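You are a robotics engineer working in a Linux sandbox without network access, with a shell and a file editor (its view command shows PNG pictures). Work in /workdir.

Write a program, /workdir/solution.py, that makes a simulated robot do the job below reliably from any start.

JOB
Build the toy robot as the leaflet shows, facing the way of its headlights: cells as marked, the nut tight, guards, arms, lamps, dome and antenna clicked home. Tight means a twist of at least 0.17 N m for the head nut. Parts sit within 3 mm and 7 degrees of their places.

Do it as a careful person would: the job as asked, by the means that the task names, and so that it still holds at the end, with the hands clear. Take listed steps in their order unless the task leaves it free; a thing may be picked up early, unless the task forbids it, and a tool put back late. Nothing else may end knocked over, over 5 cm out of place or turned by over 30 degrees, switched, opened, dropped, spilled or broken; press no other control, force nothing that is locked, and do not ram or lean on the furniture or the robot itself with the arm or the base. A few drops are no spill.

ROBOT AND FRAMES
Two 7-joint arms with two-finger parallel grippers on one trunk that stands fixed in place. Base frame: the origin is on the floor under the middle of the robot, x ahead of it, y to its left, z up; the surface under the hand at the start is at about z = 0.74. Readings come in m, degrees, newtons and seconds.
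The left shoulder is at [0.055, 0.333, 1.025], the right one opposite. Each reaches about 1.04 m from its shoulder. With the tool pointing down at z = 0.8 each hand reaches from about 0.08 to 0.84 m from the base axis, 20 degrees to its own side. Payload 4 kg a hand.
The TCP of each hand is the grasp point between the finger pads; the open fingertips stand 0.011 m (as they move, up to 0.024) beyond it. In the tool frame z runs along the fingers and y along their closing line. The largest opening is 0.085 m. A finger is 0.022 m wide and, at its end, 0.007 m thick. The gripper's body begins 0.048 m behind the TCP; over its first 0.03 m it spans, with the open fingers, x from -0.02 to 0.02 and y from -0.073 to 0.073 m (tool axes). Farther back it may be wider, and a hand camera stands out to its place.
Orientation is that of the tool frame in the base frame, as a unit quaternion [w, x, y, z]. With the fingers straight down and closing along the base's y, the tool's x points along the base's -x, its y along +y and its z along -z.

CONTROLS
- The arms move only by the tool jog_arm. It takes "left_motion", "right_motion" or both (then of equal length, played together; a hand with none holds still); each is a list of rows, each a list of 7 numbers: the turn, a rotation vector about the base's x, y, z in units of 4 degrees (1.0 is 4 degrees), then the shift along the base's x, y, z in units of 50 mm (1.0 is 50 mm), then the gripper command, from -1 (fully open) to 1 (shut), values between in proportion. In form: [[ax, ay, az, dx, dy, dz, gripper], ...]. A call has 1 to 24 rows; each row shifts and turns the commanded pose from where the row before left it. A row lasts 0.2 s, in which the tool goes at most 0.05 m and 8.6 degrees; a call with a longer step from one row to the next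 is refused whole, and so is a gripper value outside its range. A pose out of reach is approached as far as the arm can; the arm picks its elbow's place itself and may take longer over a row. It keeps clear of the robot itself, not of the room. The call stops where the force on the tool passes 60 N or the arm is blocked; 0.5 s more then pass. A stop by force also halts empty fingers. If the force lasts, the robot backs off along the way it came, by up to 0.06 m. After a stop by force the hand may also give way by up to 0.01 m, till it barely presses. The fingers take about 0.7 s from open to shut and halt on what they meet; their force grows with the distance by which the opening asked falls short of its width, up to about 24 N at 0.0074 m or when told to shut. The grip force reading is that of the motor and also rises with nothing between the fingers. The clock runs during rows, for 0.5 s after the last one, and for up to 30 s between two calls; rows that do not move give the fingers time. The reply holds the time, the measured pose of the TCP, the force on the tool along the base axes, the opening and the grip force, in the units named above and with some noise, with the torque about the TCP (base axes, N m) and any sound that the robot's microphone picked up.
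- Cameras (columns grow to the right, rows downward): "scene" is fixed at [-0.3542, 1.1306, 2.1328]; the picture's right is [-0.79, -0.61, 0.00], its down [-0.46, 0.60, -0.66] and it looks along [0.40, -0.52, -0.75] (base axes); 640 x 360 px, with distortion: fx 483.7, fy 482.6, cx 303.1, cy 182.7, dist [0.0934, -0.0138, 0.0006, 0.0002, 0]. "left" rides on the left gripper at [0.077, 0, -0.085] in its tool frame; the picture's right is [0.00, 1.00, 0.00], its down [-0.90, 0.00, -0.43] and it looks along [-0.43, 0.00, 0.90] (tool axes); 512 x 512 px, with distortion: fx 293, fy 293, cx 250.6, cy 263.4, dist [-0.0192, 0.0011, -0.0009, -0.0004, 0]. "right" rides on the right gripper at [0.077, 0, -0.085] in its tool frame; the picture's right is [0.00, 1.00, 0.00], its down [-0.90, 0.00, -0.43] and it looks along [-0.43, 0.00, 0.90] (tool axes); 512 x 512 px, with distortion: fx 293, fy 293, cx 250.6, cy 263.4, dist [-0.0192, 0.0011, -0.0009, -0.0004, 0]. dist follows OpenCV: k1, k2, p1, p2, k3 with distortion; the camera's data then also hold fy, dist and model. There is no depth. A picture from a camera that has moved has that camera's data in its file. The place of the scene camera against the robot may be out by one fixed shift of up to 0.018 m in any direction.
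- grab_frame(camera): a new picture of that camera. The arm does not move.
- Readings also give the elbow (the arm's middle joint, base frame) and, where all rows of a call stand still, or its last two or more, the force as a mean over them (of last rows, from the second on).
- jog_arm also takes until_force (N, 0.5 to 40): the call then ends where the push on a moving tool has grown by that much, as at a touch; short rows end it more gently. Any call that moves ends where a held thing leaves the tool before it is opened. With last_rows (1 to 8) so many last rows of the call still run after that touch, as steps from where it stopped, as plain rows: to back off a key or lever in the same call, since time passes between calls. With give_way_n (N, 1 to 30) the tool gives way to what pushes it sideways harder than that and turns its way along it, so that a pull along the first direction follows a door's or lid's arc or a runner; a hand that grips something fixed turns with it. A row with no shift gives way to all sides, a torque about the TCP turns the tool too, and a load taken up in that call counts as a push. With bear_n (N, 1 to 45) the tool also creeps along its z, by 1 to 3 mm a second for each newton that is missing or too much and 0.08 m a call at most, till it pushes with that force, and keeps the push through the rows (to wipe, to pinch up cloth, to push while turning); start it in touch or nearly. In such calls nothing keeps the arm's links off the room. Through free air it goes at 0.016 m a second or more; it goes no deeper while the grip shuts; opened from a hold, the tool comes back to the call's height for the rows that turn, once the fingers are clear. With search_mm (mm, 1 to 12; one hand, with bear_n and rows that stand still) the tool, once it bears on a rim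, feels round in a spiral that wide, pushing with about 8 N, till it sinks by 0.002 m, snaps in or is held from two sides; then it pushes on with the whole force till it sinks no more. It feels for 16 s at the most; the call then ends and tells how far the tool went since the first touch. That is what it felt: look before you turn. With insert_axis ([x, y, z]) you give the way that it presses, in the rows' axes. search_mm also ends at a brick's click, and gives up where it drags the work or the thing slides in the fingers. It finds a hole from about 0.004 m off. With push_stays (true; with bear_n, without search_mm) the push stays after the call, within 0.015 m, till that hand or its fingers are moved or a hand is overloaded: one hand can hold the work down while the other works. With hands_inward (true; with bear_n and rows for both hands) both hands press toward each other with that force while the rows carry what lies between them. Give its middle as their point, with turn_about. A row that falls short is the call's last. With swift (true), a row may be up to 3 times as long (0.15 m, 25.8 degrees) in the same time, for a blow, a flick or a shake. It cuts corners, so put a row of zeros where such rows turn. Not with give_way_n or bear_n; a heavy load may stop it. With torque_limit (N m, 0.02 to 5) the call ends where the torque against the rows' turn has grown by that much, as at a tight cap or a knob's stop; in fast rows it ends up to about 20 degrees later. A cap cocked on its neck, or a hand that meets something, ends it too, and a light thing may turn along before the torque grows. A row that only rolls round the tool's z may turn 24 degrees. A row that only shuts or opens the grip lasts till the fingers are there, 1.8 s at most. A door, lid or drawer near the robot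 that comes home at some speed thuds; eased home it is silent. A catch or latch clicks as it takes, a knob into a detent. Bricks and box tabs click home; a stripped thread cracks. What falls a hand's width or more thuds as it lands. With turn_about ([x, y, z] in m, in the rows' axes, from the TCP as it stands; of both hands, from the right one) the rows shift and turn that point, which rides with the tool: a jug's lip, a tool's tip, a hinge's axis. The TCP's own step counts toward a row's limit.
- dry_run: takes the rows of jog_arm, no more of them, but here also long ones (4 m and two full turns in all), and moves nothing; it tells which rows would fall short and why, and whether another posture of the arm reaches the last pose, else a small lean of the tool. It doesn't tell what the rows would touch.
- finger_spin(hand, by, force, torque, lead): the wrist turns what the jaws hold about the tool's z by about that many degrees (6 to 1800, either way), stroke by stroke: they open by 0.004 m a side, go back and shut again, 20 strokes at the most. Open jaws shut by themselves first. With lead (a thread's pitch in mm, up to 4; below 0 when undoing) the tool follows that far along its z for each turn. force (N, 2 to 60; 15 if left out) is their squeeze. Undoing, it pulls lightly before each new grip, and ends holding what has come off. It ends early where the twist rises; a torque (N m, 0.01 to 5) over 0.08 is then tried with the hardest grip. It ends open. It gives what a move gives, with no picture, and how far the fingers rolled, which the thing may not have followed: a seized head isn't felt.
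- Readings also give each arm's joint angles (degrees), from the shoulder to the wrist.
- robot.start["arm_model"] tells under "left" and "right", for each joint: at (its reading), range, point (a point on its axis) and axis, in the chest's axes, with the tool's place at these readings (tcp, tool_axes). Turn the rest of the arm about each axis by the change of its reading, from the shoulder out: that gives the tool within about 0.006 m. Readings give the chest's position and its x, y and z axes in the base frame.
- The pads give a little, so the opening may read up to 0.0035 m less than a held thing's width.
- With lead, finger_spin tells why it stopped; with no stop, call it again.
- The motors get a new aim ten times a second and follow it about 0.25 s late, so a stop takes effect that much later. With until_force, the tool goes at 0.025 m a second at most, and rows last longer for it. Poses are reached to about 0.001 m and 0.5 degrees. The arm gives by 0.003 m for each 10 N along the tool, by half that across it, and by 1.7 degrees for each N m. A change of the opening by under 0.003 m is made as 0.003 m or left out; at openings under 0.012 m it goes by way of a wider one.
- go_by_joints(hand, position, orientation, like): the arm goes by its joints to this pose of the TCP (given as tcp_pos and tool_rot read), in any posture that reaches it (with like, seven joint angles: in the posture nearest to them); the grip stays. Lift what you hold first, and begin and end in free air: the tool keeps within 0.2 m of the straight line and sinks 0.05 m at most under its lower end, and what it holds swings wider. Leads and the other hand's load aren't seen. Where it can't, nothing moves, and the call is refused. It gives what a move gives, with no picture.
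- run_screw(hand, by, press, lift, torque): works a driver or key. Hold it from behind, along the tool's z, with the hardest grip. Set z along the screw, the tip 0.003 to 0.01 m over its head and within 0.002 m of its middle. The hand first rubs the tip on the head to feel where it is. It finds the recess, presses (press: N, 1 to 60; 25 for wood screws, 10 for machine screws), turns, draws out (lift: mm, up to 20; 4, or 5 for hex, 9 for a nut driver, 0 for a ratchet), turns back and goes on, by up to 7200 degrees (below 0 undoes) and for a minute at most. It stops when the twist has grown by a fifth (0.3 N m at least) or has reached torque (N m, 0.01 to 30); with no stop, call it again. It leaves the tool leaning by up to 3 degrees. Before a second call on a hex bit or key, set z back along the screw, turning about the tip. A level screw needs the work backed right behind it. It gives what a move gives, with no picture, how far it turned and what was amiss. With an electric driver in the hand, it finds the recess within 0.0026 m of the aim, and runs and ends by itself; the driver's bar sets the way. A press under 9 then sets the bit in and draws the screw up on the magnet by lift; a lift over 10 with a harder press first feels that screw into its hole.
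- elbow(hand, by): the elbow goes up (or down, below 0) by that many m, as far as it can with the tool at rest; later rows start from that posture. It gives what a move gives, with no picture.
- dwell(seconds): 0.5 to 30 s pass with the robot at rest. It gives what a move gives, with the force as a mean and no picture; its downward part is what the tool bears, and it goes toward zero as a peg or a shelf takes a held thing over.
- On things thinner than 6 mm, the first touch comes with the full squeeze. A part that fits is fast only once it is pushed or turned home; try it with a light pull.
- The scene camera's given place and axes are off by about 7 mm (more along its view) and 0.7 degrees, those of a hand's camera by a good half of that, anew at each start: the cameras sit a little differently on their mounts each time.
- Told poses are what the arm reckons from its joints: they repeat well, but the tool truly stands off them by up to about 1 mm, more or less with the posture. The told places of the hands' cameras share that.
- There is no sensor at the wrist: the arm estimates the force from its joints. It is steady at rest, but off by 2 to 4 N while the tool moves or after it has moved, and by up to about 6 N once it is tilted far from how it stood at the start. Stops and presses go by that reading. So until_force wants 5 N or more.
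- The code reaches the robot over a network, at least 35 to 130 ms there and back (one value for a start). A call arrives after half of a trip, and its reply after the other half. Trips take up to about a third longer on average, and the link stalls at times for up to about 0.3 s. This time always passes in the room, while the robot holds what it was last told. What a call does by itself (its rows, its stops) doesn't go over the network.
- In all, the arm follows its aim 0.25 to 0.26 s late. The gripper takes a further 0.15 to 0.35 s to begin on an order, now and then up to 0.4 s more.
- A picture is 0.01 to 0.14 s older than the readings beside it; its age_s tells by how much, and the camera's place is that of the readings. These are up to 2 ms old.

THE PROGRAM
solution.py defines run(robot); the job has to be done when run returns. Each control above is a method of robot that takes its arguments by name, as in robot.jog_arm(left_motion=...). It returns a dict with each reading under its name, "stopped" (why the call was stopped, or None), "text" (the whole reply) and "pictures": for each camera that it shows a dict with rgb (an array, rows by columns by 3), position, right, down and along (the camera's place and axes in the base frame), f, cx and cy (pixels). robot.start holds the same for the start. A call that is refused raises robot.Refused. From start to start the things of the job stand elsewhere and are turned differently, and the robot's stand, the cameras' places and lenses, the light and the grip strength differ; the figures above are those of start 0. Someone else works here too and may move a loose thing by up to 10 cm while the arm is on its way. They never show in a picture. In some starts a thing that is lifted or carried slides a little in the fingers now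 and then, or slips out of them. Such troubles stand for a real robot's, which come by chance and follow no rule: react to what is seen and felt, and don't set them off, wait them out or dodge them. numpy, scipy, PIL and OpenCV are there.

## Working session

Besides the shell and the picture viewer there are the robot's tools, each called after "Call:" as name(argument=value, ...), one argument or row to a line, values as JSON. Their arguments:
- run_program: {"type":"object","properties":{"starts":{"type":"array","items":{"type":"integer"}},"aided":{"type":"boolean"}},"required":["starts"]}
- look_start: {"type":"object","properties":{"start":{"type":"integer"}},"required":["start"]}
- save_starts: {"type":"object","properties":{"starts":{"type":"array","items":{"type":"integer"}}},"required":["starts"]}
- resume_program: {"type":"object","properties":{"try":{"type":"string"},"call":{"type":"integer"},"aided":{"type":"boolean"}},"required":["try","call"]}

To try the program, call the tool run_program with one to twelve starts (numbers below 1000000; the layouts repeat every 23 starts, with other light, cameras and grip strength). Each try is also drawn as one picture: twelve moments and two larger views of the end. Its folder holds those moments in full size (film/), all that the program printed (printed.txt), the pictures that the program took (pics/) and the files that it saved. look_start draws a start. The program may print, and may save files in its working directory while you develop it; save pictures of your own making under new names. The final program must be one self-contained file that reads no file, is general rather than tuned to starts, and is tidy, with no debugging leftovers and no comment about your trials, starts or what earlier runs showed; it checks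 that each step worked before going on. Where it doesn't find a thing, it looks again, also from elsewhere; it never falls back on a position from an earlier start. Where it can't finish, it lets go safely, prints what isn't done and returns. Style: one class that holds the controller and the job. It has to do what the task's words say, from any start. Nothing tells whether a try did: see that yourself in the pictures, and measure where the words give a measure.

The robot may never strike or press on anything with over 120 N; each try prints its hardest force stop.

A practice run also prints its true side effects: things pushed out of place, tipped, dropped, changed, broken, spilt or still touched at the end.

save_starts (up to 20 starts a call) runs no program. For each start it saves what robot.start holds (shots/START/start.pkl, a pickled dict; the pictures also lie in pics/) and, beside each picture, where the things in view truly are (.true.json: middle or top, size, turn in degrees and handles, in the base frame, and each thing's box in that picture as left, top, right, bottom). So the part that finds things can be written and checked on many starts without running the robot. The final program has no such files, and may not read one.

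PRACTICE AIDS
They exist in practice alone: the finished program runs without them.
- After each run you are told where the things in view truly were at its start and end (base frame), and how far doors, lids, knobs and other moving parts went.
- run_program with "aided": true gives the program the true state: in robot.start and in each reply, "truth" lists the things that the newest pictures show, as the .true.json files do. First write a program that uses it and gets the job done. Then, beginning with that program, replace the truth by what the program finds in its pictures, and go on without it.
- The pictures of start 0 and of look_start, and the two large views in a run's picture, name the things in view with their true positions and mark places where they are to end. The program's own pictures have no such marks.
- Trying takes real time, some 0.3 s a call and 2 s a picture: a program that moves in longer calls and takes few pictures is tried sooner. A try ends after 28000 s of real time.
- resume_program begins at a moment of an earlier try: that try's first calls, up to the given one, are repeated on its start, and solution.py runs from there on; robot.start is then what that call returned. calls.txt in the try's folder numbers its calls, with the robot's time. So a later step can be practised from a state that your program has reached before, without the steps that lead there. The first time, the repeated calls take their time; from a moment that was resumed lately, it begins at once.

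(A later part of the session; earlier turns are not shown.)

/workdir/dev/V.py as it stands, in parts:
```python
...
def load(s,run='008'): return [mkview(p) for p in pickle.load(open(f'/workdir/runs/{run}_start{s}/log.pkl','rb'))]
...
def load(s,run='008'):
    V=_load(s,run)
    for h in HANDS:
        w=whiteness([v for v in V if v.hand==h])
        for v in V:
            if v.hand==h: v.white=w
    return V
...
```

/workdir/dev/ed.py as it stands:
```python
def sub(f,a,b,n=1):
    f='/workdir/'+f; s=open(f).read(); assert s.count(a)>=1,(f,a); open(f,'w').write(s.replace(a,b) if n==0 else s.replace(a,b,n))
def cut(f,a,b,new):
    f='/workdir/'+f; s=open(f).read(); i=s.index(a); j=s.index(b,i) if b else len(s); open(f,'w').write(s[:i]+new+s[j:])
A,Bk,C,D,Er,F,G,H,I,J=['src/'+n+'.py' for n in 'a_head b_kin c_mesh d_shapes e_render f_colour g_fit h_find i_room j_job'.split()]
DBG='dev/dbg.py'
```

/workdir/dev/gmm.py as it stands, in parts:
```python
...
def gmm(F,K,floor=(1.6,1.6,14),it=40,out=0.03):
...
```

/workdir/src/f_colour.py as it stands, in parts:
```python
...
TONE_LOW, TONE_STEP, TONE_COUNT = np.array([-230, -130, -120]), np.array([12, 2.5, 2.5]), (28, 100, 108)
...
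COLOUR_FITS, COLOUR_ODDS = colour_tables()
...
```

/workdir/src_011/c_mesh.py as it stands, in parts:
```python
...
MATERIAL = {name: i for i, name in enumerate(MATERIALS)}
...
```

```bash
cd /workdir/dev; for f in vw.py h7.py h4.py h3.py lg.py lab3.py gmm.py; do echo "--- $f"; cat $f; done; ls ../runs | tail -20
```

```text
--- vw.py
from V import *
import glob,sys
def rdir(run): return glob.glob(f'/workdir/runs/*{run}')[-1] if not str(run).isdigit() else sorted(glob.glob(f'/workdir/runs/*_start{run}'))[-1]
def loadv(run,n,tag='*'):
    run=rdir(run)
    f=sorted(glob.glob(f'{run}/v{n:03d}_{tag}.pkl'))[0]; d=pickle.load(open(f,'rb'))
    v=Record(image=cv2.imread(f'{run}/v{n:03d}.png')[:,:,::-1].copy(),camera=d['camera'],tool=d['tool'],focal=d['focal'],centre=d['centre'],white=d['white'],hand=d['hand'],fingers=fing(round(d['width'],4)),slack=5e-5,play=np.zeros(7),width=d['width'],n=n)
    v.tones=colour_index(v,v.image).astype(np.int32); v.tag=d['tag']; v.parts=d['parts']; v.mat=d['fixtures'][-1] if d['fixtures'] else None; v.fix=[(LEAFLET,d['fixtures'][0]),(STANDS,v.mat)] if d['fixtures'] else []
    v.focus=[(n,T) for n,T,f in d['parts'] if f]; v.others=[(SHAPES[n],T) for n,T,f in d['parts'] if not f]; v.toy=d.get('toy')
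    return v
def show(run,n,half=None,size=400,at=None,plain=False,c=None,gam=0.7):
    v=loadv(run,n); name,T=v.focus[0] if v.focus else ('nut',shift(c if c is not None else moved(v.tool,(0,0,.06)))); sh=SHAPES[name]
    if not v.focus: plain=True; half=half or .05
    c=moved(T,sh.centre if at is None else np.array(at)*MM) if c is None else np.array(c)
    near=[(s,U) for s,U in v.others if np.linalg.norm(moved(U,s.centre)-c)<s.radius+(half or sh.radius)]
    im=draw(v,[(sh,T if not plain else shift(0,0,5)@T)]+([] if plain else near),c,half or sh.radius*1.4,size,gam=gam)
    return label(im,f'{run} v{n} {v.tag}')
def sheet(ims,name='a',cols=3):
    ims=ims+[ims[0]*0]*(-len(ims)%cols)
    cv2.imwrite(f'/workdir/view/{name}.png',np.vstack([np.hstack(ims[i:i+cols]) for i in range(0,len(ims),cols)]))
if __name__=='__main__':
    # vw.py run:n,n,n[p] ...   p = plain
    ims=[]; size=400; cols=4
    for a in sys.argv[1:]:
        if a.startswith('size='): size=int(a[5:]); cols=1600//size; continue
        run,ns=a.split(':')
        for n in ns.split(','): ims.append(show(run,int(n.rstrip('p')),plain=n.endswith('p'),size=size))
    sheet(ims,'a',min(cols,len(ims)))
--- h7.py
from vw import *
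out=[]
for f in sorted(glob.glob(f'/workdir/runs/{sys.argv[1]}*/v*_held.pkl')):
    run,n=f.split('/')[-2],int(f.split('/')[-1][1:4]); v=loadv(run,n,'held')
    if not v.focus: continue
    name,T=v.focus[0]; t=time.time(); sh=SHAPES[name]
    r=in_fingers(sh,inverse(T)@v.tool,v.width,v,v.fix+v.others,False)
    d=offset(r.T,T); dc=(moved(r.T,sh.centre)-moved(T,sh.centre))@v.tool[:3,:3]*1000; a=np.degrees(d[3:]@v.tool[:3,:3])
    out.append((run,n,name,r.T,r.merit,r.merit))
    if np.abs(dc).max()>1.5 or np.abs(a).max()>3 or r.merit<.8: print(run[9:],n,name,dc.round(1),a.round(0),'merit %.2f m %.2f sh %.2f sc %.0f t %.1f'%(r.merit,r.match,r.share,r.score,time.time()-t),flush=True)
pickle.dump(out,open('h3_held%s.pkl'%sys.argv[1],'wb'))
import collections
for k in KINDS: 
    m=[o[4] for o in out if o[2]==k]
    if m: print(k,len(m),np.percentile(m,(10,50,90)).round(2),end='; ')
--- h4.py
from vw import *
R={}
for f in glob.glob('h3_*.pkl'):
    for r in pickle.load(open(f,'rb')): R[r[0][9:],r[1]]=r
ims=[]
for a in sys.argv[1:]:
    run,ns=a.split(':')
    for n in map(int,ns.split(',')):
        r=R[run,n]; v=loadv(run,n); sh=SHAPES[r[2]]
        ims.append(label(draw(v,[(sh,r[3])],None,sh.radius*1.4,266,gam=.7),f'{run} v{n} {r[2]} {r[4]:.1f}'))
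sheet(ims,'a',6)
--- h3.py
# re-identify saved inspect views, each alone
from vw import *
import glob,re
def cases(prefix='01[01]'):
    for f in sorted(glob.glob(f'/workdir/runs/{prefix}*/v*_inspect.pkl')): yield f.split('/')[-2],int(f.split('/')[-1][1:4])
def wanted(v):
    t=v.tag[:-8]
    for n in KINDS:
        if t.endswith(n): return n
    return 'base'
if __name__=='__main__':
    only=sys.argv[1:]; out=[]; last=None
    for run,n in cases():
        v=loadv(run,n); name=v.focus[0][0] if v.focus else wanted(v)
        if only and not any(o in name for o in only): continue
        kind=KINDS[name]; bodies=v.fix+v.others; v.slack=4e-4; mark_free([v],bodies,v.mat); t=time.time()
        if v.focus: T=v.focus[0][1]; spot=moved(T,kind.shape.middle); known=[T]
        elif n>9:
            pv=loadv(run,n-1); c=[U for nm,U,_ in pv.parts if nm==name]
            if not c: continue
            T=min(c,key=lambda U:np.linalg.norm(project(v,U[:3,3])[0]-(256,230))); spot=moved(T,kind.shape.middle); known=[T]; print('  (was lost)')
        else:
            T=None; known=[]; sp=hot_spots(kind,[v],v.mat)
            if not len(sp): print(run,n,name,'no spot'); continue
            spot=min(sp[:3],key=lambda p:np.linalg.norm(project(v,p)[0]-(256,230)))
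        if name in HOMES and (T is None or T[2,2]>.9): continue
        f=identify(kind,spot,[v],bodies,v.mat,kind.sides,known)
        d=-1 if T is None else min(difference(kind,f.T,T),difference(kind,f.T@kind.reversal,T))
        out.append((run,n,name,f.T,f.lead,f.merit,d,f.match,f.share,f.score))
        if f.lead<1 or d>20 or d<0 or f.merit<.75: print(run[4:],n,name,'lead %.2f merit %.2f m %.2f sh %.2f sc %.0f sup %.0f d %.0f up %.0f t %.1f'%(f.lead,f.merit,f.match,f.share,f.score,f.support,d,angle(f.T[:3,2],UP),time.time()-t),flush=True)
    pickle.dump(out,open('h3_%s.pkl'%(only[0] if only else 'all'),'wb')); print(len(out),'cases')
--- lg.py
import sys,re,glob
def nums(s): return [float(x) for x in re.findall(r'-?\d+\.\d',s)]
run=sys.argv[1]; only=[a for a in sys.argv[2:] if a!='-v']; full='-v' in sys.argv
for d in sorted(glob.glob(f'/workdir/runs/{run}*/log.txt')):
    print('#####',d.split('/')[-2]); t=open(d).read(); last=None; prevbad=False
    for blk in re.split(r'(?m)^(?===)',t):
        L=blk.split('\n'); head=L[0]
        if only and not any(o in head for o in only): continue
        out=[]; bad=False
        for l in L[1:]:
            m=re.search(r'\[([^\]]*\|[^\]]*)\] m=(\S+)',l); big=False
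            if m:
                v=nums(m.group(1)); big=max(map(abs,v[:3]))>1.8 or max(map(abs,v[3:]))>2.5 or float(m.group(2))<0.4
            if re.search(r'FAIL|!!|RECOVER|Error|thud|crack|leant|RETAKE|REFUSED|60 N|blocked|REVIEW \[.[a-z]',l): bad=True
            if not full and re.match(r'\s+v\d+ (held|toy|inspect)',l) and not big and 'False' not in l: continue
            if l.startswith('  taken') or not l: continue
            l=re.sub(r' +',' ',l).replace("jog_arm ",'').replace("'",'').replace('SETBACK RuntimeError','').replace('until_force','uf').replace('peck [0. 0. 0.]','')
            l=re.sub(r'\[ ','[',l); l=re.sub(r'\) \[(.*), (\S+, \S+)\]$',r') \2',l)
            if big and 'CHECK' in l: bad=True
            out.append(l[:190])
        if blk.count('lowered')>2: bad=True
        if (bad or only or head.startswith('survey')) and out!=last: print(head); print('\n'.join(out))
        last=out
--- lab3.py
# label pixels from saved views
from vw import *
R={}
for f in ('h3_held010.pkl','h3_held011.pkl'):
    for r in pickle.load(open(f,'rb')): R[r[0],r[1]]=r
rng=np.random.default_rng(0); S={m:[] for m in MATERIALS}
for f in sorted(glob.glob('/workdir/runs/01[01]*/v*_*.pkl')):
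    run,n,tag=f.split('/')[-2],int(f.split('/')[-1][1:4]),f.split('_')[-1][:-4]
    if tag=='look': continue
    v=loadv(run,n,tag); v.slack=3e-4
    items=[(nm,T,q) for nm,T,q in v.parts]; 
    if (run,n) in R and tag=='held': items=[(nm,R[run,n][3] if q else T,q) for nm,T,q in items]
    bodies=[(SHAPES[nm],T) for nm,T,q in items]
    for k,(nm,T,q) in enumerate(items):
        if not q and (rng.random()>.15 or np.linalg.norm(T[:3,3]-v.camera[:3,3])>.35): continue
        sh=SHAPES[nm]; others=v.fix+bodies[:k]+bodies[k+1:]
        if window(v,sh,T,2) is None: continue
        r=fit(sh,T,certainty(.001,1.5),[v],others,(3,1.5))
        if r.seen<15 or r.match<(.42 if q else .6): continue
        w=r.views[0]; box=window(w,sh,r.T,2)
        if box is None: continue
        d=render(w,[(sh,r.T)]+bystanders(w,sh,r.T,others),box); M=np.where(d.body[d.face]==0,d.materials[d.face],0)
        for m in np.unique(M)[np.unique(M)>0]:
            mask=ndimage.binary_erosion(M==m,np.ones((4,4)))
            px=v.image[box[1]:box[3],box[0]:box[2]][mask]; px=px[px.max(1)<250]
            if len(px)<8: continue
            px=px[rng.choice(len(px),min(len(px),60),replace=False)]
            rr,g,b=(px*128/v.white).T; t=rr+g+b+45
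            S[MATERIALS[m]].append(np.c_[100*np.log(t/429),300*(b-g)/t,300*(rr-g)/t])
S={m:np.concatenate(x) for m,x in S.items() if x}; pickle.dump(S,open('lab3.pkl','wb'))
for m,x in S.items():
    idx=np.ravel_multi_index(((x-TONE_LOW)/TONE_STEP).astype(int).T,TONE_COUNT,mode='clip'); F=COLOUR_FITS[idx]
    print(m,len(x),'fit<.3: %.2f'%(F[:,MATERIAL[m]]<.3).mean(),'bench better: %.2f'%(np.maximum(F[:,1],F[:,2])>F[:,MATERIAL[m]]).mean(), np.percentile(x[:,0],(2,10,50,90)).round())
--- gmm.py
from V import *
def feats(c):
    s=c.sum(-1)+45.; return np.stack([300*(c[...,0]-c[...,1])/s,300*(c[...,2]-c[...,1])/s,100*np.log(s/429)],-1)
def gmm(F,K,floor=(1.6,1.6,14),it=40,out=0.03):
    rng=np.random.default_rng(0); F=F[rng.permutation(len(F))[:12000]]
    o=np.argsort(F[:,2]); R=np.zeros((len(F),K))
    for k,ix in enumerate(np.array_split(o,K)): R[ix,k]=1
    R*=(np.linalg.norm((F-np.median(F,0))/(np.percentile(abs(F-np.median(F,0)),70,axis=0)+floor),axis=1)<4)[:,None]
    for _ in range(it):
        w=R.sum(0)/R.sum(); mu=R.T@F/R.sum(0)[:,None]
        C=[((F-mu[k]).T*R[:,k])@(F-mu[k])/R[:,k].sum()+np.diag(floor)**2 for k in range(K)]
        D=np.stack([w[k]*np.exp(-.5*np.sum((F-mu[k])@np.linalg.inv(C[k])*(F-mu[k]),1))/np.sqrt(np.linalg.det(C[k]))/15.75 for k in range(K)],1)
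        R=D/(D.sum(1,keepdims=True)+out/3e6)
    return w,mu,C
def table(C,L,Ks,outs={}):
    lines=[]
    for name,K in Ks.items():
        w,mu,Cv=gmm(feats(C[L==MATERIAL[name]]),K,out=outs.get(name,3)); rows=[]
        for k in np.argsort(mu[:,2]):
            c=Cv[k]; p=[2,1,0]; l=np.linalg.cholesky(c[np.ix_(p,p)])
            rows.append('(%d, %s)'%(max(1,round(100*w[k])),', '.join('%g'%(round(x,1)+0 if abs(x)<10 else round(x)) for x in np.r_[mu[k][p],l[np.tril_indices(3)]])))
        lines.append('    "%s": [%s],'%(name,(',\n'+' '*(9+len(name))).join(rows)))
    return '\n'.join(lines)
def write(tab):
    s=open('/workdir/dev/colour.tpl').read().replace('@TABLE@',tab); open('/workdir/src/f_colour.py','w').write(s)
if __name__=='__main__':
    from plotc import loadlab
    from c1 import STARTS
    C,L=loadlab(); data=pickle.load(open('lab.pkl','rb')); X=[];Y=[]
    for s in STARTS:
        for v in load(s):
            w=[d[3] for d in data if d[0]==s and d[1]==v.hand][0]; c=v.image/w*128; f=feats(c)
            for name,m in (('green',(f[...,0]<-45)&(f[...,1]<-15)&(f[...,2]>-110)),('orange',(f[...,0]>50)&(f[...,1]<-50)&(f[...,2]>-90)),('navy',(f[...,1]>85)&(f[...,0]>-42)&(f[...,2]>-110))):
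                m=ndimage.binary_erosion(m); X.append(c[m]); Y+=[MATERIAL[name]]*m.sum()
    C=np.concatenate([C]+X); L=np.r_[L,Y]; print(np.bincount(L))
    write(table(C,L,dict(mat=2,wood=2,blue=3,navy=2,red=3,green=2,orange=2,gold=4,grey=3,black=3,cream=2,steel=2),dict(mat=60,wood=30)))
008_start12
008_start14
008_start16
008_start2
008_start20
008_start3
008_start6
008_start7
008_start9
009_start12
009_start9
010_start32
010_start35
010_start48
010_start51
010_start53
010_start57
011_start69
011_start80
011_start81
```

```bash
cd /workdir/dev; sed -i 's/rr,g,b=(px\*128\/v.white).T/rr,g,b=(px.astype(float)*128\/v.white).T/' lab3.py; time ./py lab3.py; cat /workdir/src/c_mesh.py | head -40; cat V.py py
```

```text
blue 11352 fit<.3: 0.09 bench better: 0.01 [-160. -120.  -62.   -9.]
navy 4560 fit<.3: 0.20 bench better: 0.00 [-178. -143.  -68.  -20.]
red 22856 fit<.3: 0.05 bench better: 0.00 [-169. -126.  -66.  -26.]
green 4514 fit<.3: 0.08 bench better: 0.00 [-194. -158.  -85.  -28.]
orange 2160 fit<.3: 0.05 bench better: 0.01 [-120.  -97.  -63.  -27.]
gold 11405 fit<.3: 0.08 bench better: 0.04 [-125.  -91.  -41.    9.]
grey 20221 fit<.3: 0.15 bench better: 0.05 [-149.  -93.  -26.   17.]
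black 14514 fit<.3: 0.10 bench better: 0.02 [-221. -204. -150.  -82.]
cream 7508 fit<.3: 0.21 bench better: 0.26 [-176.  -83.   -8.   32.]
steel 8614 fit<.3: 0.24 bench better: 0.03 [-166. -131.  -53.  -21.]
brass 6120 fit<.3: 0.10 bench better: 0.02 [-158. -123.  -68.   -0.]
glass 1033 fit<.3: 0.04 bench better: 0.12 [-57. -35.   1.  18.]
hole 1895 fit<.3: 0.26 bench better: 0.03 [-214. -202. -168. -106.]

# ---------------------------------------------------------------- shapes (drawn in mm)

MATERIALS = ("other", "mat", "wood", "blue", "navy", "red", "green", "orange", "gold", "grey",
             "black", "cream", "steel", "brass", "glass", "hole", "hand")
MATERIAL = {name: i for i, name in enumerate(MATERIALS)}


def circle(radius, count=24):
    a = np.linspace(0, 2 * np.pi, count, endpoint=False)
    return radius * (1 + 3.3 / count ** 2) * np.c_[np.cos(a), np.sin(a)]


def oblong(half_x, half_y, radius=0.0, count=5):
    """A rectangle, with rounded corners if a radius is given."""
    points = []
    for k, (sx, sy) in enumerate(((1, 1), (-1, 1), (-1, -1), (1, -1))):
        for a in np.radians(90 * k + np.linspace(0, 90, count if radius else 1)):
            points.append((sx * (half_x - radius) + radius * np.cos(a), sy * (half_y - radius) + radius * np.sin(a)))
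    return np.array(points)


def resampled(outline, angles):
    """Where rays from the origin cross a convex outline."""
    side = np.roll(outline, -1, axis=0) - outline
    normal = np.c_[side[:, 1], -side[:, 0]]
    rays = np.c_[np.cos(angles), np.sin(angles)]
    return rays / np.max(rays @ (normal / np.sum(normal * outline, axis=1, keepdims=True)).T, axis=1, keepdims=True)


def skin(loops, material, capped=True):
    """A surface over a sequence of loops with equally many points."""
    rows, count = len(loops), len(loops[0])
    points = np.concatenate(loops)
    a = np.arange((rows - 1) * count)
    b = a - a % count + (a + 1) % count
    faces = [np.c_[a, b, b + count], np.c_[a, b + count, a + count]]
    if capped:
        fan = np.arange(1, count - 1)
        faces += [np.c_[0 * fan, fan + 1, fan], np.c_[0 * fan, fan, fan + 1] + (rows - 1) * count]
from S import *
import pickle,geo,time,functools
from montage import montage
@functools.lru_cache(None)
def fing(w): return mesh(finger_pieces(w),20)
def mkview(p,cam=None):
    K=geo.camK(p); m=cv2.initUndistortRectifyMap(K,np.array(p['dist']),None,K,p['rgb'].shape[1::-1],cv2.CV_32FC1)
    im=cv2.remap(p['rgb'],*m,cv2.INTER_CUBIC,borderMode=cv2.BORDER_REPLICATE)
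    h=p['hand']; c=pose(p['position'],Rotation.from_matrix(geo.camR(p)).as_matrix())
    return Record(image=im,camera=(c if cam is None else cam).copy(),focal=np.array([p['f'],p['fy']]),centre=np.array([p['cx'],p['cy']]),hand=h,tool=c@inverse(MOUNT),told=c@inverse(MOUNT),opening=p['widths'][h],fingers=fing(round(p['widths'][h],4)),name=p.get('name'),truth=p.get('truth'),white=np.ones(3),slack=0.0005,play=np.zeros(7))
def load(s,run='008'): return [mkview(p) for p in pickle.load(open(f'/workdir/runs/{run}_start{s}/log.pkl','rb'))]
def draw(view,bodies,c=None,half=None,size=330,others=[],gam=0.8):
    s0,T0=bodies[0]
    c=moved(T0,s0.centre) if c is None else np.array(c); half=half or s0.radius*1.15
    uv,d=project(view,c); r=half/max(d,.01)*293; s=size/(2*r)
    M=np.array([[-s,0,size/2+s*uv[0]],[0,-s,size/2+s*uv[1]]])
    im=cv2.warpAffine((255*(np.clip(view.image,0,255)/255)**gam)[:,:,::-1].astype(np.uint8),M,(size,size),flags=cv2.INTER_CUBIC)
    for k,(sh,T) in enumerate(bodies):
        o=outline(view,sh,T,bystanders(view,sh,T,bodies+others),max(1,5/s))
        if o is None: continue
        for p in project(view,moved(T,o.points))[0]@M[:,:2].T+M[:,2]:
            cv2.circle(im,(int(p[0]*16),int(p[1]*16)),12,(0,255,0) if k==0 else (255,255,0),-1,cv2.LINE_AA,4)
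    return im
def at(x,y,z,yaw): return shift(x,y,z)@turn(2,yaw)
def label(im,t): cv2.putText(im,t,(2,12),0,0.42,(0,0,0),3); cv2.putText(im,t,(2,12),0,0.42,(255,255,255),1); return im
_load=load
def load(s,run='008'):
    V=_load(s,run)
    for h in HANDS:
        w=whiteness([v for v in V if v.hand==h])
        for v in V:
            if v.hand==h: v.white=w
    return V
PAL=np.array([(255,0,255),(110,130,140),(60,110,170),(255,140,40),(140,0,0),(0,0,255),(0,200,0),(0,128,255),(0,230,255),(220,220,220),(0,0,0),(190,255,220),(130,90,130),(0,130,150),(200,0,200),(90,0,90),(40,40,40)],np.uint8)
def classes(v):
    F=COLOUR_FITS[colour_index(v,v.image)].copy(); F[...,0]=.3; return PAL[F.argmax(-1)]
#!/bin/bash
cd /workdir/dev; PYTHONPATH=/workdir/dev:$PYTHONPATH exec python "$@"
real	0m33.725s
user	0m33.342s
sys	0m0.307s
```

```bash
cd /workdir/dev; cat > lab4.py <<'E'
from gmm import *
S=pickle.load(open('lab3.pkl','rb'))
for m,x in S.items():
    idx=np.ravel_multi_index(((x-TONE_LOW)/TONE_STEP).astype(int).T,TONE_COUNT,mode='clip'); F=COLOUR_FITS[idx]
    bad=x[F[:,MATERIAL[m]]<.3]
    if m in('glass','hole'): continue
    dark=x[x[:,0]<np.percentile(x[:,0],15)]
    def row(x):
        w,mu,C=gmm(x[:,[2,1,0]],1,out=3); p=[2,1,0]; l=np.linalg.cholesky(C[0][np.ix_(p,p)]); return np.r_[mu[0][p],l[np.tril_indices(3)]].round(1)
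    w,mu,C=gmm(bad[:,[2,1,0]],3,out=3)
    print(m,'dark',row(dark).tolist())
    for k in range(3):
        p=[2,1,0]; l=np.linalg.cholesky(C[k][np.ix_(p,p)]); print('    bad %.3f'%(w[k]*len(bad)/len(x)),np.r_[mu[k][p],l[np.tril_indices(3)]].round(1).tolist())
E
./py lab4.py
```

```text
blue dark [-129.3, 41.4, -19.3, 21.8, 0.4, 15.4, -0.5, -6.0, 4.8]
    bad 0.018 [-138.0, 17.6, -4.3, 41.1, -2.2, 7.0, 2.9, 0.0, 4.3]
    bad 0.060 [-105.9, 57.0, -9.2, 29.2, -6.4, 12.9, 4.4, -9.8, 5.6]
    bad 0.011 [-36.1, -1.6, 3.4, 23.6, -2.1, 6.6, 1.0, -3.0, 2.5]
navy dark [-152.6, 46.2, -2.8, 21.9, 6.3, 15.8, -2.0, -3.4, 6.1]
    bad 0.083 [-156.5, 31.9, 1.3, 24.8, 2.9, 7.3, -1.2, 0.5, 5.9]
    bad 0.034 [-149.2, 50.2, -3.3, 23.6, 2.8, 10.7, 0.5, 0.1, 4.3]
    bad 0.078 [-133.6, 69.8, -8.1, 20.6, 2.6, 9.9, -1.5, -5.3, 4.0]
red dark [-137.6, -9.4, 114.6, 23.4, -1.4, 4.9, 6.8, 2.9, 19.3]
    bad 0.009 [-196.9, -1.3, 63.2, 16.7, 0.0, 3.2, 6.8, 2.1, 15.7]
    bad 0.027 [-143.5, -4.0, 132.5, 22.5, -0.4, 3.5, 7.4, -5.5, 10.0]
    bad 0.014 [-64.1, 1.0, 31.7, 26.5, 1.5, 8.2, -7.6, -8.8, 10.7]
green dark [-168.7, -66.0, -65.6, 22.4, -5.7, 13.8, -6.5, 15.2, 8.0]
    bad 0.017 [-203.6, -30.8, -30.2, 18.0, -1.3, 7.5, -0.7, 6.6, 5.8]
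    bad 0.045 [-160.2, -87.0, -88.5, 25.8, -6.7, 7.7, -8.0, 6.5, 8.2]
    bad 0.017 [-98.8, -36.6, -34.1, 29.5, 2.6, 9.1, -5.1, -1.2, 7.9]
orange dark [-103.5, -54.1, 72.6, 17.7, -2.3, 7.8, -1.6, -3.1, 6.6]
    bad 0.027 [-123.6, -45.0, 82.0, 21.8, -4.0, 6.2, 1.1, -2.7, 4.4]
    bad 0.007 [-24.4, -12.1, 31.5, 28.3, 0.9, 3.3, 0.3, -2.2, 4.7]
    bad 0.019 [1.1, -3.5, 25.3, 29.6, 6.8, 7.1, -8.7, -8.2, 3.8]
gold dark [-100.5, -75.5, 30.1, 20.1, -3.2, 10.0, -2.3, 2.3, 8.0]
    bad 0.022 [-108.8, -71.3, 43.3, 26.2, -6.4, 7.3, -2.3, 0.2, 3.7]
    bad 0.019 [-88.7, -87.9, 14.7, 16.5, -0.5, 7.6, -0.5, -0.9, 2.3]
    bad 0.035 [1.5, -21.8, 8.7, 20.7, -1.8, 19.8, -0.9, -3.6, 2.7]
grey dark [-112.5, -1.3, 1.7, 31.8, 1.9, 7.7, -1.0, -2.8, 3.0]
    bad 0.057 [-135.2, -0.3, 1.3, 29.8, 3.3, 5.1, -1.3, -1.4, 3.2]
    bad 0.027 [-110.0, 6.6, -0.4, 35.3, 8.7, 8.5, -3.5, -3.0, 3.1]
    bad 0.062 [-72.8, -7.3, 5.6, 38.7, 4.5, 4.7, -1.2, -0.8, 2.7]
black dark [-209.8, -4.3, 4.6, 16.7, -0.8, 6.3, 0.6, -0.8, 5.5]
    bad 0.028 [-210.1, -5.3, 1.7, 17.5, -1.4, 9.6, -0.2, 4.3, 7.7]
    bad 0.062 [-185.8, -18.9, 20.3, 24.5, -6.0, 12.0, 2.1, -0.5, 5.5]
    bad 0.011 [-151.4, -12.9, 42.5, 22.3, 0.6, 4.7, 0.8, -1.8, 9.4]
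cream dark [-110.0, -11.3, 12.5, 42.6, 3.1, 9.4, -2.6, -3.8, 6.1]
    bad 0.048 [-159.3, -17.4, 18.1, 33.7, -1.0, 5.7, 3.6, -0.3, 5.8]
    bad 0.113 [-73.9, -13.6, 12.2, 26.3, -0.9, 7.6, -0.7, -0.0, 4.6]
    bad 0.049 [-40.5, 6.5, -1.5, 35.6, -0.8, 4.4, 0.3, -1.2, 2.3]
steel dark [-141.3, -6.9, 5.5, 23.3, 2.1, 6.6, -1.0, -2.2, 3.5]
    bad 0.027 [-149.7, -13.8, 9.2, 23.9, 1.0, 6.6, -0.9, -0.9, 4.2]
    bad 0.190 [-127.7, -1.8, 3.0, 31.5, 5.5, 5.3, -2.5, -1.5, 3.0]
    bad 0.028 [-61.3, 50.9, -21.6, 21.8, -2.1, 10.7, 2.0, -8.8, 3.4]
brass dark [-132.8, -61.1, 40.5, 21.3, -6.0, 8.0, -1.9, 0.5, 5.7]
    bad 0.049 [-150.6, -50.4, 42.8, 17.1, -1.5, 5.1, 0.1, -1.3, 3.8]
    bad 0.012 [-151.4, -47.3, 55.6, 23.4, -8.9, 8.1, 2.9, -1.8, 5.1]
    bad 0.042 [-46.1, -33.6, 13.8, 42.4, 10.5, 6.9, -7.7, -4.0, 4.1]
```

```bash
cd /workdir/dev; cat > e1.py <<'E'
from ed import *
def add(name,*rows):
    sub(F,'    "%s": ['%name,'    "%s": ['%name+''.join('%s,\n%s'%(r,' '*(9+len(name))) for r in rows))
add('blue','(4, -115, 48, -11, 30, -3, 16, 3, -7, 6)')
add('navy','(10, -148, 48, -3, 23, 6, 17, -2, -3, 6)')
add('red','(3, -143, -4, 128, 23, -0.4, 4, 7.4, -5, 13)')
add('green','(4, -165, -75, -75, 25, -6, 14, -7, 15, 8)')
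add('orange','(4, -115, -50, 78, 22, -3, 7, 0, -3, 6)')
add('gold','(3, -105, -75, 35, 24, -4, 9, -2, 2, 8)')
add('grey','(6, -108, -2, 2, 34, 2, 6.5, -1, -2.3, 3)')
add('cream','(8, -85, -13, 12, 38, 1, 8, -1, -1, 5)')
add('steel','(14, -130, -3, 4, 30, 4, 6, -2, -1.5, 3.3)')
add('brass','(7, -140, -56, 42, 21, -5, 8, -2, 0, 6)')
add('black','(4, -200, -10, 10, 20, -3, 10, 1, -1, 8)')
E
python e1.py; cat S.py; ./py lab4.py | grep -v bad | head -0; (./py h7.py 011 > o1.txt &  ./py h7.py 010 > o2.txt; wait); cat o1.txt
```

```text
import sys,glob,os; sys.path.insert(0,'/workdir/dev')
os.environ.setdefault('OPENBLAS_NUM_THREADS','1')
import linecache
_src=''.join(open(_f).read() for _f in sorted(glob.glob('/workdir/src/*.py')))
linecache.cache['SRC']=(len(_src),None,_src.splitlines(True),'SRC')
exec(compile(_src,'SRC','exec'))
cv2.setNumThreads(1)
np.set_printoptions(precision=4,suppress=True,linewidth=160)
69 43 backpack [-0.5 -0.   0.4] [ -0. -43.   0.] merit 0.81 m 0.59 sh 0.98 sc 801 t 3.0
69 44 backpack [ 4.2 -0.  -1.6] [-0. -9. -0.] merit 0.88 m 0.67 sh 0.99 sc 1162 t 1.2
69 45 backpack [ 3.3 -0.  -0.8] [ 0. -8.  0.] merit 0.89 m 0.68 sh 0.98 sc 840 t 0.7
69 62 backpack [ 1.4  0.2 -2.3] [ 0. 21.  0.] merit 0.85 m 0.63 sh 0.99 sc 1178 t 1.0
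80 44 backpack [ 0.  0. -0.] [ 0. -0.  0.] merit 0.73 m 0.57 sh 0.90 sc 583 t 2.8
80 87 arm [ 0.4 -0.1 -2.1] [-1.  7. -1.] merit 0.93 m 0.72 sh 0.99 sc 918 t 1.0
80 94 arm [-0.  -0.1 -0.1] [-5.  0.  0.] merit 0.84 m 0.62 sh 0.99 sc 809 t 1.2
80 95 arm [ 0.6 -0.3 -1.6] [-3.  1.  0.] merit 0.83 m 0.61 sh 0.99 sc 815 t 1.2
80 96 arm [ 0.1 -0.2 -0.4] [-4.  0.  0.] merit 0.82 m 0.59 sh 0.99 sc 818 t 1.2
80 97 arm [ 0.1 -0.1 -0.3] [-5.  0.  1.] merit 0.86 m 0.65 sh 0.99 sc 832 t 1.2
80 98 arm [ 0.1 -0.1 -0.5] [-4.  0.  1.] merit 0.87 m 0.66 sh 0.99 sc 880 t 1.2
80 99 arm [ 0.2 -0.1 -0.5] [-5.  0.  1.] merit 0.90 m 0.69 sh 0.99 sc 925 t 1.2
80 100 arm [-1.5 -0.1  0.3] [-2.  2.  0.] merit 0.92 m 0.72 sh 0.98 sc 931 t 0.7
80 103 arm [ 1.8 -0.  -0.8] [ 0. -2. -0.] merit 0.88 m 0.67 sh 0.99 sc 1525 t 1.1
80 104 arm [ 2.7  0.3 -5. ] [2. 6. 1.] merit 0.86 m 0.64 sh 0.99 sc 1275 t 1.1
80 105 arm [ 2.8  0.3 -5. ] [2. 6. 1.] merit 0.87 m 0.65 sh 0.99 sc 1273 t 1.1
80 120 claw [ 16.8  -0.6 -18.6] [ -3. -86.  -0.] merit 0.82 m 0.67 sh 0.90 sc 129 t 1.8
80 121 claw [ 15.8  -0.4 -17.7] [ -2. -84.  -1.] merit 0.80 m 0.65 sh 0.90 sc 113 t 1.8
80 134 green lamp [-0.7  0.2  1.7] [  0. -56.  -0.] merit 1.01 m 0.82 sh 0.99 sc 143 t 0.6
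80 135 green lamp [-2.4 -0.2  3.6] [ -0. -26.   0.] merit 0.83 m 0.60 sh 1.00 sc 125 t 0.7
80 137 green lamp [-1.7 -0.1  2.3] [  0. -39.  -0.] merit 1.02 m 0.83 sh 1.00 sc 131 t 0.7
80 138 green lamp [ 1.5 -0.1 -2.9] [  0. -42.  -0.] merit 0.95 m 0.75 sh 0.99 sc 145 t 0.6
80 161 red lamp [ 5.7 -0.4 -6.9] [ 0.  1. -0.] merit 0.92 m 0.70 sh 1.00 sc 136 t 0.7
81 54 panel [-16.1   0.1  -0.4] [ -0. -25.   0.] merit 0.71 m 0.46 sh 1.00 sc 46 t 2.2
81 56 panel [-9.8  0.  -1.1] [ -0. -29.   0.] merit 0.45 m 0.29 sh 0.85 sc 5 t 2.0
81 60 panel [-2.3  0.3 -1.9] [-0. -3.  1.] merit 0.96 m 0.81 sh 0.94 sc 61 t 0.0
81 61 panel [-0.2  0.8 -9.3] [-1.  1.  1.] merit 1.01 m 0.90 sh 0.92 sc 74 t 0.8
81 62 panel [1.8 0.1 0.2] [-0.  2.  0.] merit 0.78 m 0.59 sh 0.94 sc 42 t 0.8
81 104 head [ 0.  0. -0.] [ 0. -0. -0.] merit 0.74 m 0.61 sh 0.88 sc 1400 t 3.8
81 105 head [ 0.  0. -0.] [ 0.  0. -0.] merit 0.76 m 0.60 sh 0.90 sc 1490 t 1.6
81 106 head [ 0.  0. -0.] [ 0. -0. -0.] merit 0.75 m 0.60 sh 0.90 sc 1472 t 1.6
81 107 head [ 0.1  0.  -0.1] [ 0. -0. -0.] merit 0.75 m 0.61 sh 0.89 sc 1453 t 1.6
81 108 head [ 0.  0. -0.] [ 0. -0. -0.] merit 0.75 m 0.60 sh 0.90 sc 1454 t 1.6
81 109 head [ 0.   0.  -0.1] [ 0. -0. -0.] merit 0.75 m 0.60 sh 0.90 sc 1464 t 1.6
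81 110 head [ 0.  0. -0.] [ 0. -0. -0.] merit 0.75 m 0.61 sh 0.89 sc 1414 t 4.0
81 111 head [ 0.  0. -0.] [ 0.  0. -0.] merit 0.75 m 0.61 sh 0.90 sc 1459 t 2.0
81 112 head [ 0.1  0.1 -0.1] [-0. -0. -0.] merit 0.75 m 0.61 sh 0.89 sc 1433 t 1.8
81 121 nut [ 0.3  0.1 -0.5] [ 1.  4. -0.] merit 0.91 m 0.69 sh 1.00 sc 389 t 0.9
81 122 nut [ 0.3  0.  -0.5] [ 1.  4. -0.] merit 0.95 m 0.74 sh 1.00 sc 412 t 0.9
81 126 arm [ 1.9 -0.4 -5.5] [ 0.  7. -1.] merit 0.86 m 0.65 sh 0.98 sc 978 t 1.2
81 127 arm [ 1.9 -0.4 -5.6] [ 0.  7. -1.] merit 0.80 m 0.59 sh 0.97 sc 947 t 1.1
81 133 arm [ 1.9 -0.  -1.5] [-0. -2.  0.] merit 0.88 m 0.68 sh 0.98 sc 1275 t 1.0
81 134 arm [ 2.7  0.3 -5.1] [1. 6. 1.] merit 0.89 m 0.68 sh 0.99 sc 1279 t 1.0
81 155 green lamp [ 0.3 -0.2  0.2] [ -1. -48.   0.] merit 1.05 m 0.86 sh 1.00 sc 128 t 0.7
81 156 green lamp [ 3.1  0.2 -3. ] [  0. -37.   0.] merit 0.82 m 0.60 sh 0.98 sc 113 t 0.7
81 157 green lamp [-1.   0.   1.8] [ -0. -34.   0.] merit 0.89 m 0.68 sh 1.00 sc 116 t 0.7
81 158 green lamp [ 1.1  0.1 -1.4] [ -0. -76.   0.] merit 1.01 m 0.82 sh 0.99 sc 135 t 1.3
torso 8 [1.07 1.07 1.09]; cover 6 [1.1  1.11 1.13]; head 42 [0.75 0.88 0.92]; guard 12 [1.07 1.09 1.14]; panel 16 [0.74 0.98 1.13]; antenna 4 [0.95 0.97 0.99]; waist ring 6 [0.91 1.02 1.12]; arm 20 [0.83 0.87 0.9 ]; cell 12 [0.94 1.02 1.07]; dome 7 [0.89 0.96 0.98]; backpack 15 [0.82 0.89 1.05]; neck ring 6 [0.97 1.05 1.07]; nut 5 [0.92 0.95 1.04]; claw 8 [0.81 0.84 0.9 ]; green lamp 18 [0.85 1.01 1.05]; red lamp 16 [0.85 0.94 1.09]; 
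```

```bash
cd /workdir/dev; ./py h4.py start69:43,44,45,62 start80:104,120,134,135,137,161 start81:54,56,61,126,134,155,156,158 2>&1 | tail -3; cat h8.py; ./py lg.py 011 backpack | head -60
```

```text
    r=R[run,n]; v=loadv(run,n); sh=SHAPES[r[2]]
      ~^^^^^^^
KeyError: ('start69', 43)
from vw import *
ims=[]
for a in sys.argv[1:]:
    run,ns=a.split(':')
    for n in map(int,ns.split(',')):
        v=loadv(run,n); im=(255*(v.image[:340,86:426,::-1]/255)**.7).astype(np.uint8)[::-1,::-1]
        im=(255*(v.image[172:,86:426,::-1]/255)**.7).astype(np.uint8)[::-1,::-1]
        ims.append(label(cv2.resize(im,(400,400)),f'{run} v{n} {v.tag}'))
sheet(ims,'a',4)
##### 011_start69
== backpack  #271 t=432 cpu=43
 take backpack left cost 1.2 lean 1/0 open 47 at [0.39 -0.05 0.75] up 1->0 tip [-6. 0. 24.]
 v37 inspect False m=0.01 lead 2.29 merit 0.69
 !! (the backpack is not where it was) inspect, inspect
== backpack  #276 t=440 cpu=45
 RECOVER backpack [0.39 -0.04 0.77]
 recovered [0.45 -0.04 0.75] merit 0.98
 study backpack
 take backpack right cost 1.2 lean 1/0 open 47 at [0.45 -0.05 0.75] up 1->0 tip [-6. 0. 24.]
 v42 held [-2.9 0.1 0.1 | -0.3 -0.5 0.0] m=0.73 n=172
 v43 held [-2.3 0.2 -7.6 | -0.3 -8.0 -0.1] m=0.44 n=116
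 #322 t=519 {uf: 6} row 5 (right hand): touch F=[-2.4 1.8 0.1] z=927.5 w=36.0 | 
 lowered to 33.3  F [-2.3 1.4 0.4]
 v44 held [9.3 -0.4 -2.9 | 0.5 5.8 -0.1] m=0.55 n=113
 !! (the backpack has shifted too far in the fingers) insert, align
== backpack  #328 t=524 cpu=50
 SET DOWN backpack [0.46 -0.06 0.75]
 v46 inspect [-11.4 22.1 9.9 | 78.2 44.3 -0.8] m=0.89 lead 1.14 merit 1.01
 study backpack
 take backpack right cost 3.6 lean 36/54 open 47 at [0.45 -0.03 0.76] up 90->0 tip [-1. -0. 29.]
 !! (the backpack lies otherwise than planned) take, take
== backpack  #367 t=587 cpu=57
 study backpack
 take backpack right cost 3.4 lean 36/54 open 47 at [0.45 -0.03 0.76] up 90->0 tip [-1. -0. 29.]
 !! (the backpack lies otherwise than planned) take, take
== backpack  #384 t=617 cpu=62
 study backpack
 take backpack right cost 3.4 lean 36/54 open 47 at [0.45 -0.03 0.76] up 90->0 tip [-1. -0. 29.]
 SET DOWN backpack [0.33 -0.02 0.75]
 v56 held [-3.9 0.3 1.5 | -0.5 -4.2 0.0] m=0.92 n=98
 v57 inspect [3.4 0.0 -0.0 | -0.1 -2.2 -0.3] m=0.77 lead 1.00 merit 1.02
 study backpack
 v58 inspect [9.3 -0.3 50.1 | -0.8 -176.1 0.7] m=0.75 lead 1.10 merit 0.95
 v59 inspect [-10.4 0.7 -50.1 | 1.0 178.7 -0.8] m=0.89 lead 1.77 merit 1.01
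 take backpack left cost 1.2 lean 0/0 open 47 at [0.33 -0.02 0.75] up 0->0 tip [-6. -0. 24.]
 v62 held [3.6 -0.5 -3.1 | 0.5 7.1 -0.4] m=0.32 n=126
 !! (the toy is not where it was) track, track
== backpack  #469 t=750 cpu=76
 SET DOWN backpack [0.45 -0.05 0.75]
 v67 held [2.7 0.5 -1.2 | -0.6 3.7 -0.2] m=0.42 n=161
 v68 inspect [5.8 -0.2 19.2 | 124.0 -1.4 -129.3] m=0.74 lead 1.01 merit 1.04
 study backpack
 v69 inspect [1.9 0.8 -9.2 | -178.2 0.0 2.9] m=0.82 lead 1.21 merit 0.90
 take backpack left cost 3.5 lean 36/54 open 47 at [0.45 -0.05 0.76] up 90->0 tip [-2. -0. 28.]
 SET DOWN backpack [0.3 0.01 0.75]
 v72 held [1.3 -0.1 0.1 | 0.1 3.0 -0.4] m=0.90 n=100
 v73 inspect [-2.8 0.9 0.1 | 0.1 2.2 0.3] m=0.62 lead 1.00 merit 0.87
 study backpack
 take backpack left cost 1.2 lean 1/0 open 47 at [0.29 0.01 0.75] up 1->0 tip [-6. 0. 24.]
 lowered to 0.3  F [-0.1 3. 3.7]
 v78 CHECK backpack True fast=False [-0.5 -0.1 1.4 | -0.3 -1.1 -0.4] m=0.87 share 1.00 ev 4328
##### 011_start80
== backpack  #316 t=493 cpu=47
 take backpack right cost 1.2 lean 1/0 open 47 at [0.53 -0.24 0.75] up 1->0 tip [-6. 0. 24.]
 lowered to 0.9  F [-2.1 -1.2 4.3]
 v46 CHECK backpack True fast=False [-0.6 -0.3 1.7 | 0.2 -1.3 0.3] m=0.66 share 1.00 ev 2664
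##### 011_start81
== backpack  #374 t=601 cpu=50
 take backpack right cost 3.4 lean 9/9 open 47 at [0.26 -0.38 0.75] up 1->1 tip [-1. 0. 42.]
```

```bash
cd /workdir/dev; ./py h4.py 69:43,44,45,62 80:104,120,134,135,137,161 81:54,56,61,126,134,155,156,158 2>&1 | tail -3
```

```text
(no output)
```

View /workdir/view/a.png

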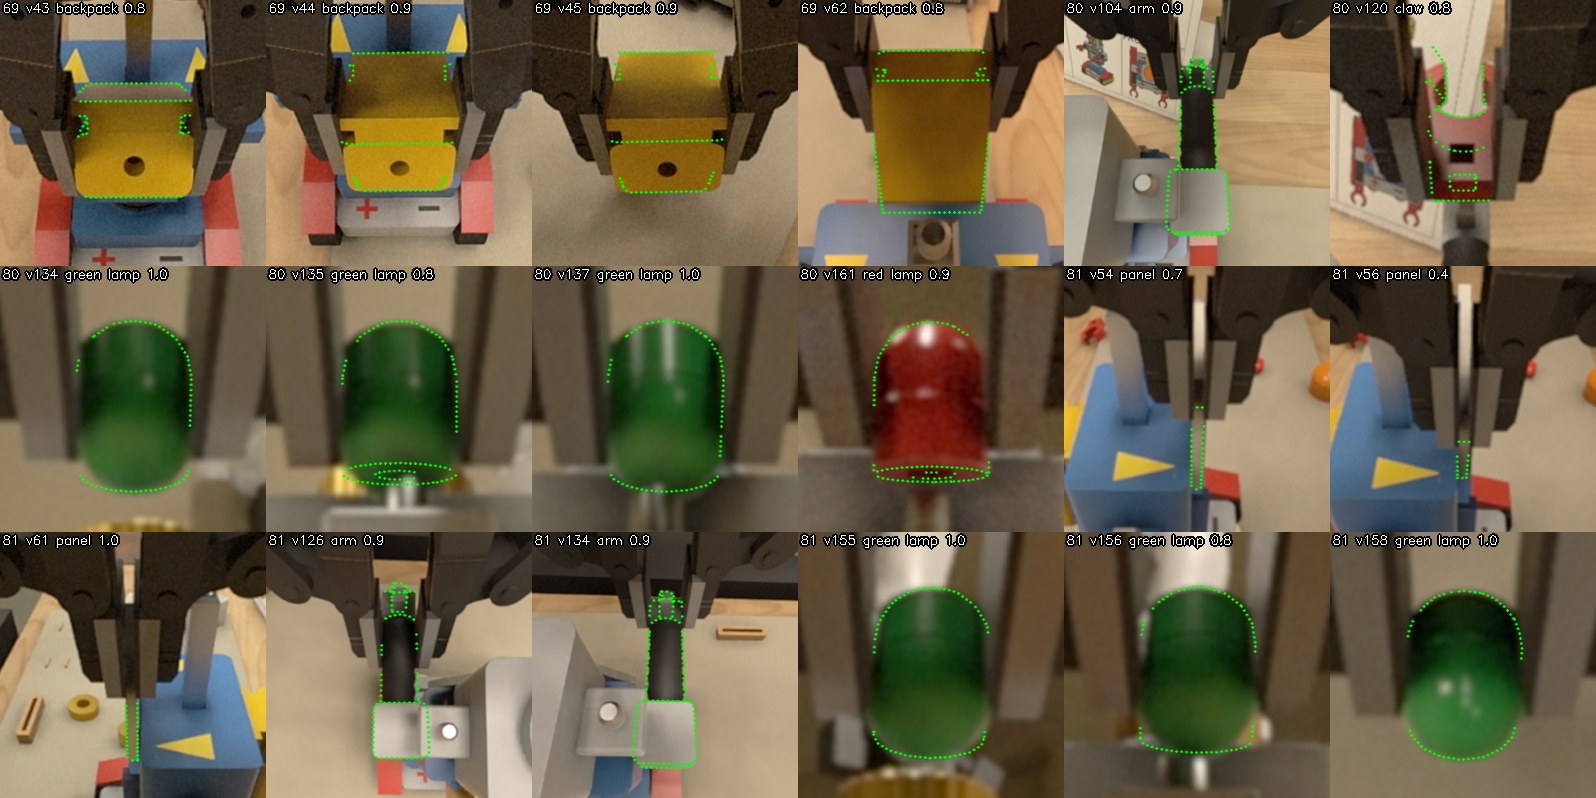

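```bash
cd /workdir/runs; grep -n -B3 -A3 "slipped" 01[01]*/log.txt | cut -c1-230 | head -120; ls 011_start81 | grep -v "^v\|^state"; head -5 011_start81/calls.txt
```

```text
011_start80/log.txt-3-  take guard right cost 2.0 lean 9/9 open 34 at [0.35 0.   0.75] up 1->0 tip [19.  0.  5.]
011_start80/log.txt-4-    v9 inspect [-0.1 -0.2 0.6 | 0.3 0.2 -0.0] m=0.90 lead 9.00 merit 1.10
011_start80/log.txt-5-      #49 t=93 jog_arm {} row 7 (right hand): the held thing left the tool; the commanded pose is now the measured one F=[-1.3 -1.3 -1.9] z=802.5 w=0.0 | 
011_start80/log.txt:6:  !! SETBACK RuntimeError('the guard slipped out of the fingers') ['fetch', 'take', 'take', 'glide', 'jog', 'play', '<genexpr>', 'call']
011_start80/log.txt-7-== left guard  #49 t=93 cpu=25
011_start80/log.txt-8-    RECOVER guard [0.35 0.   0.77]
011_start80/log.txt-9-    recovered [0.35 0.   0.75] merit 1.06
--
011_start80/log.txt-280-    v113 inspect [-0.6 0.4 0.5 | -0.6 -1.0 -0.6] m=0.72 lead 9.00 merit 0.74
011_start80/log.txt-281-  taken w=18.2/18.0
011_start80/log.txt-282-      #837 t=1439 jog_arm {} row 10 (right hand): the held thing left the tool; the commanded pose is now the measured one F=[-1.1  1.   0.2] z=927.7 w=0.0 | heard: thud
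011_start80/log.txt:283:  !! SETBACK RuntimeError('the claw slipped out of the fingers') ['place', 'reach', 'travel', 'travel', 'jog', 'play', '<genexpr>', 'call']
011_start80/log.txt-284-== right claw  #837 t=1439 cpu=102
011_start80/log.txt-285-    RECOVER claw [ 0.51 -0.03  0.9 ]
011_start80/log.txt-286-    recovered [0.47 0.   0.75] merit 0.84
--
011_start80/log.txt-460-    v183 inspect [-0.1 1.0 0.0 | 0.2 0.0 0.0] m=0.82 
011_start80/log.txt-461-  taken w=13.5/13.5
011_start80/log.txt-462-      #1383 t=2243 jog_arm {} row 16 (right hand): the held thing left the tool; the commanded pose is now the measured one F=[ 1.5 -0.2 -0.4] z=878.6 w=0.0 | heard: thud
011_start80/log.txt:463:  !! SETBACK RuntimeError('the antenna slipped out of the fingers') ['place', 'reach', 'travel', 'travel', 'jog', 'play', '<genexpr>', 'call']
011_start80/log.txt-464-== antenna  #1383 t=2243 cpu=147
011_start80/log.txt-465-    RECOVER antenna [ 0.44 -0.16  0.84]
011_start80/log.txt-466-    recovered [ 0.42 -0.18  0.75] merit 0.86
--
011_start81/log.txt-39-    v21 inspect [-0.1 -0.8 -0.1 | -0.1 -0.2 -0.2] m=0.91 lead 6.82 merit 0.99
011_start81/log.txt-40-  taken w=49.9/50.0
011_start81/log.txt-41-      #152 t=243 jog_arm {} row 6 (right hand): the held thing left the tool; the commanded pose is now the measured one F=[-0.2 -0.3 -0.1] z=854.4 w=38.4 | 
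011_start81/log.txt:42:  !! SETBACK RuntimeError('the cell slipped out of the fingers') ['place', 'reach', 'travel', 'travel', 'jog', 'play', '<genexpr>', 'call', 'call']
011_start81/log.txt-43-== left cell  #153 t=244 cpu=29
011_start81/log.txt-44-    RECOVER cell [0.28 0.42 0.84]
011_start81/log.txt-45-    recovered [0.27 0.43 0.76] merit 0.95
--
011_start81/log.txt-68-  take waist ring left cost 2.3 lean 45/45 open 56 at [0.3  0.1  0.75] up 1->0 tip [ 6.  0. 11.]
011_start81/log.txt-69-    v32 inspect [0.1 -0.0 0.4 | -0.2 -0.7 -0.0] m=0.95 lead 9.00 merit 1.09
011_start81/log.txt-70-      #242 t=395 jog_arm {} row 7 (left hand): the held thing left the tool; the commanded pose is now the measured one F=[ 1.   3.3 -1.6] z=799.8 w=34.6 | 
011_start81/log.txt:71:  !! SETBACK RuntimeError('the waist ring slipped out of the fingers') ['fetch', 'take', 'take', 'glide', 'jog', 'play', '<genexpr>', 'call', 'call']
011_start81/log.txt-72-== waist ring  #243 t=396 cpu=39
011_start81/log.txt-73-    RECOVER waist ring [0.3  0.1  0.77]
011_start81/log.txt-74-    recovered [0.3  0.1  0.75] merit 1.07
--
011_start81/log.txt-87-    v39 inspect [-0.7 0.7 -0.1 | 0.1 0.3 0.2] m=0.86 lead 3.50 merit 0.94
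011_start81/log.txt-88-  taken w=46.1/46.0
011_start81/log.txt-89-      #306 t=508 jog_arm {} row 6 (left hand): the held thing left the tool; the commanded pose is now the measured one F=[ 0.1  1.  -2. ] z=896.4 w=35.2 | 
011_start81/log.txt:90:  !! SETBACK RuntimeError('the torso slipped out of the fingers') ['place', 'reach', 'travel', 'travel', 'jog', 'play', '<genexpr>', 'call', 'call']
011_start81/log.txt-91-== torso  #307 t=509 cpu=46
011_start81/log.txt-92-    RECOVER torso [0.45 0.21 0.82]
011_start81/log.txt-93-    recovered [0.45 0.15 0.75] merit 0.94
--
011_start81/log.txt-518-  take antenna left cost 2.5 lean 27/28 open 24 at [ 0.31 -0.37  0.75] up 0->1 tip [-0.  0. 21.]
011_start81/log.txt-519-    v182 inspect [0.5 -0.3 0.2 | -0.0 -0.2 0.0] m=0.88 
011_start81/log.txt-520-  taken w=13.4/13.5
011_start81/log.txt:521:  !! SETBACK RuntimeError('the antenna slipped out of the fingers') ['place', 'reach', 'travel', 'travel', 'jog', 'play', '<genexpr>', 'call']
011_start81/log.txt-522-== antenna  #1514 t=2317 cpu=150
011_start81/log.txt-523-    RECOVER antenna [ 0.31 -0.34  0.82]
011_start81/log.txt-524-    recovered [ 0.36 -0.3   0.75] merit 0.79
calls.txt
film
film.png
log.txt
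pics
printed.txt
solution.py
1 1.3 s elbow
2 3.0 s jog_arm
3 6.8 s jog_arm
4 7.6 s jog_arm
5 8.8 s dwell
```

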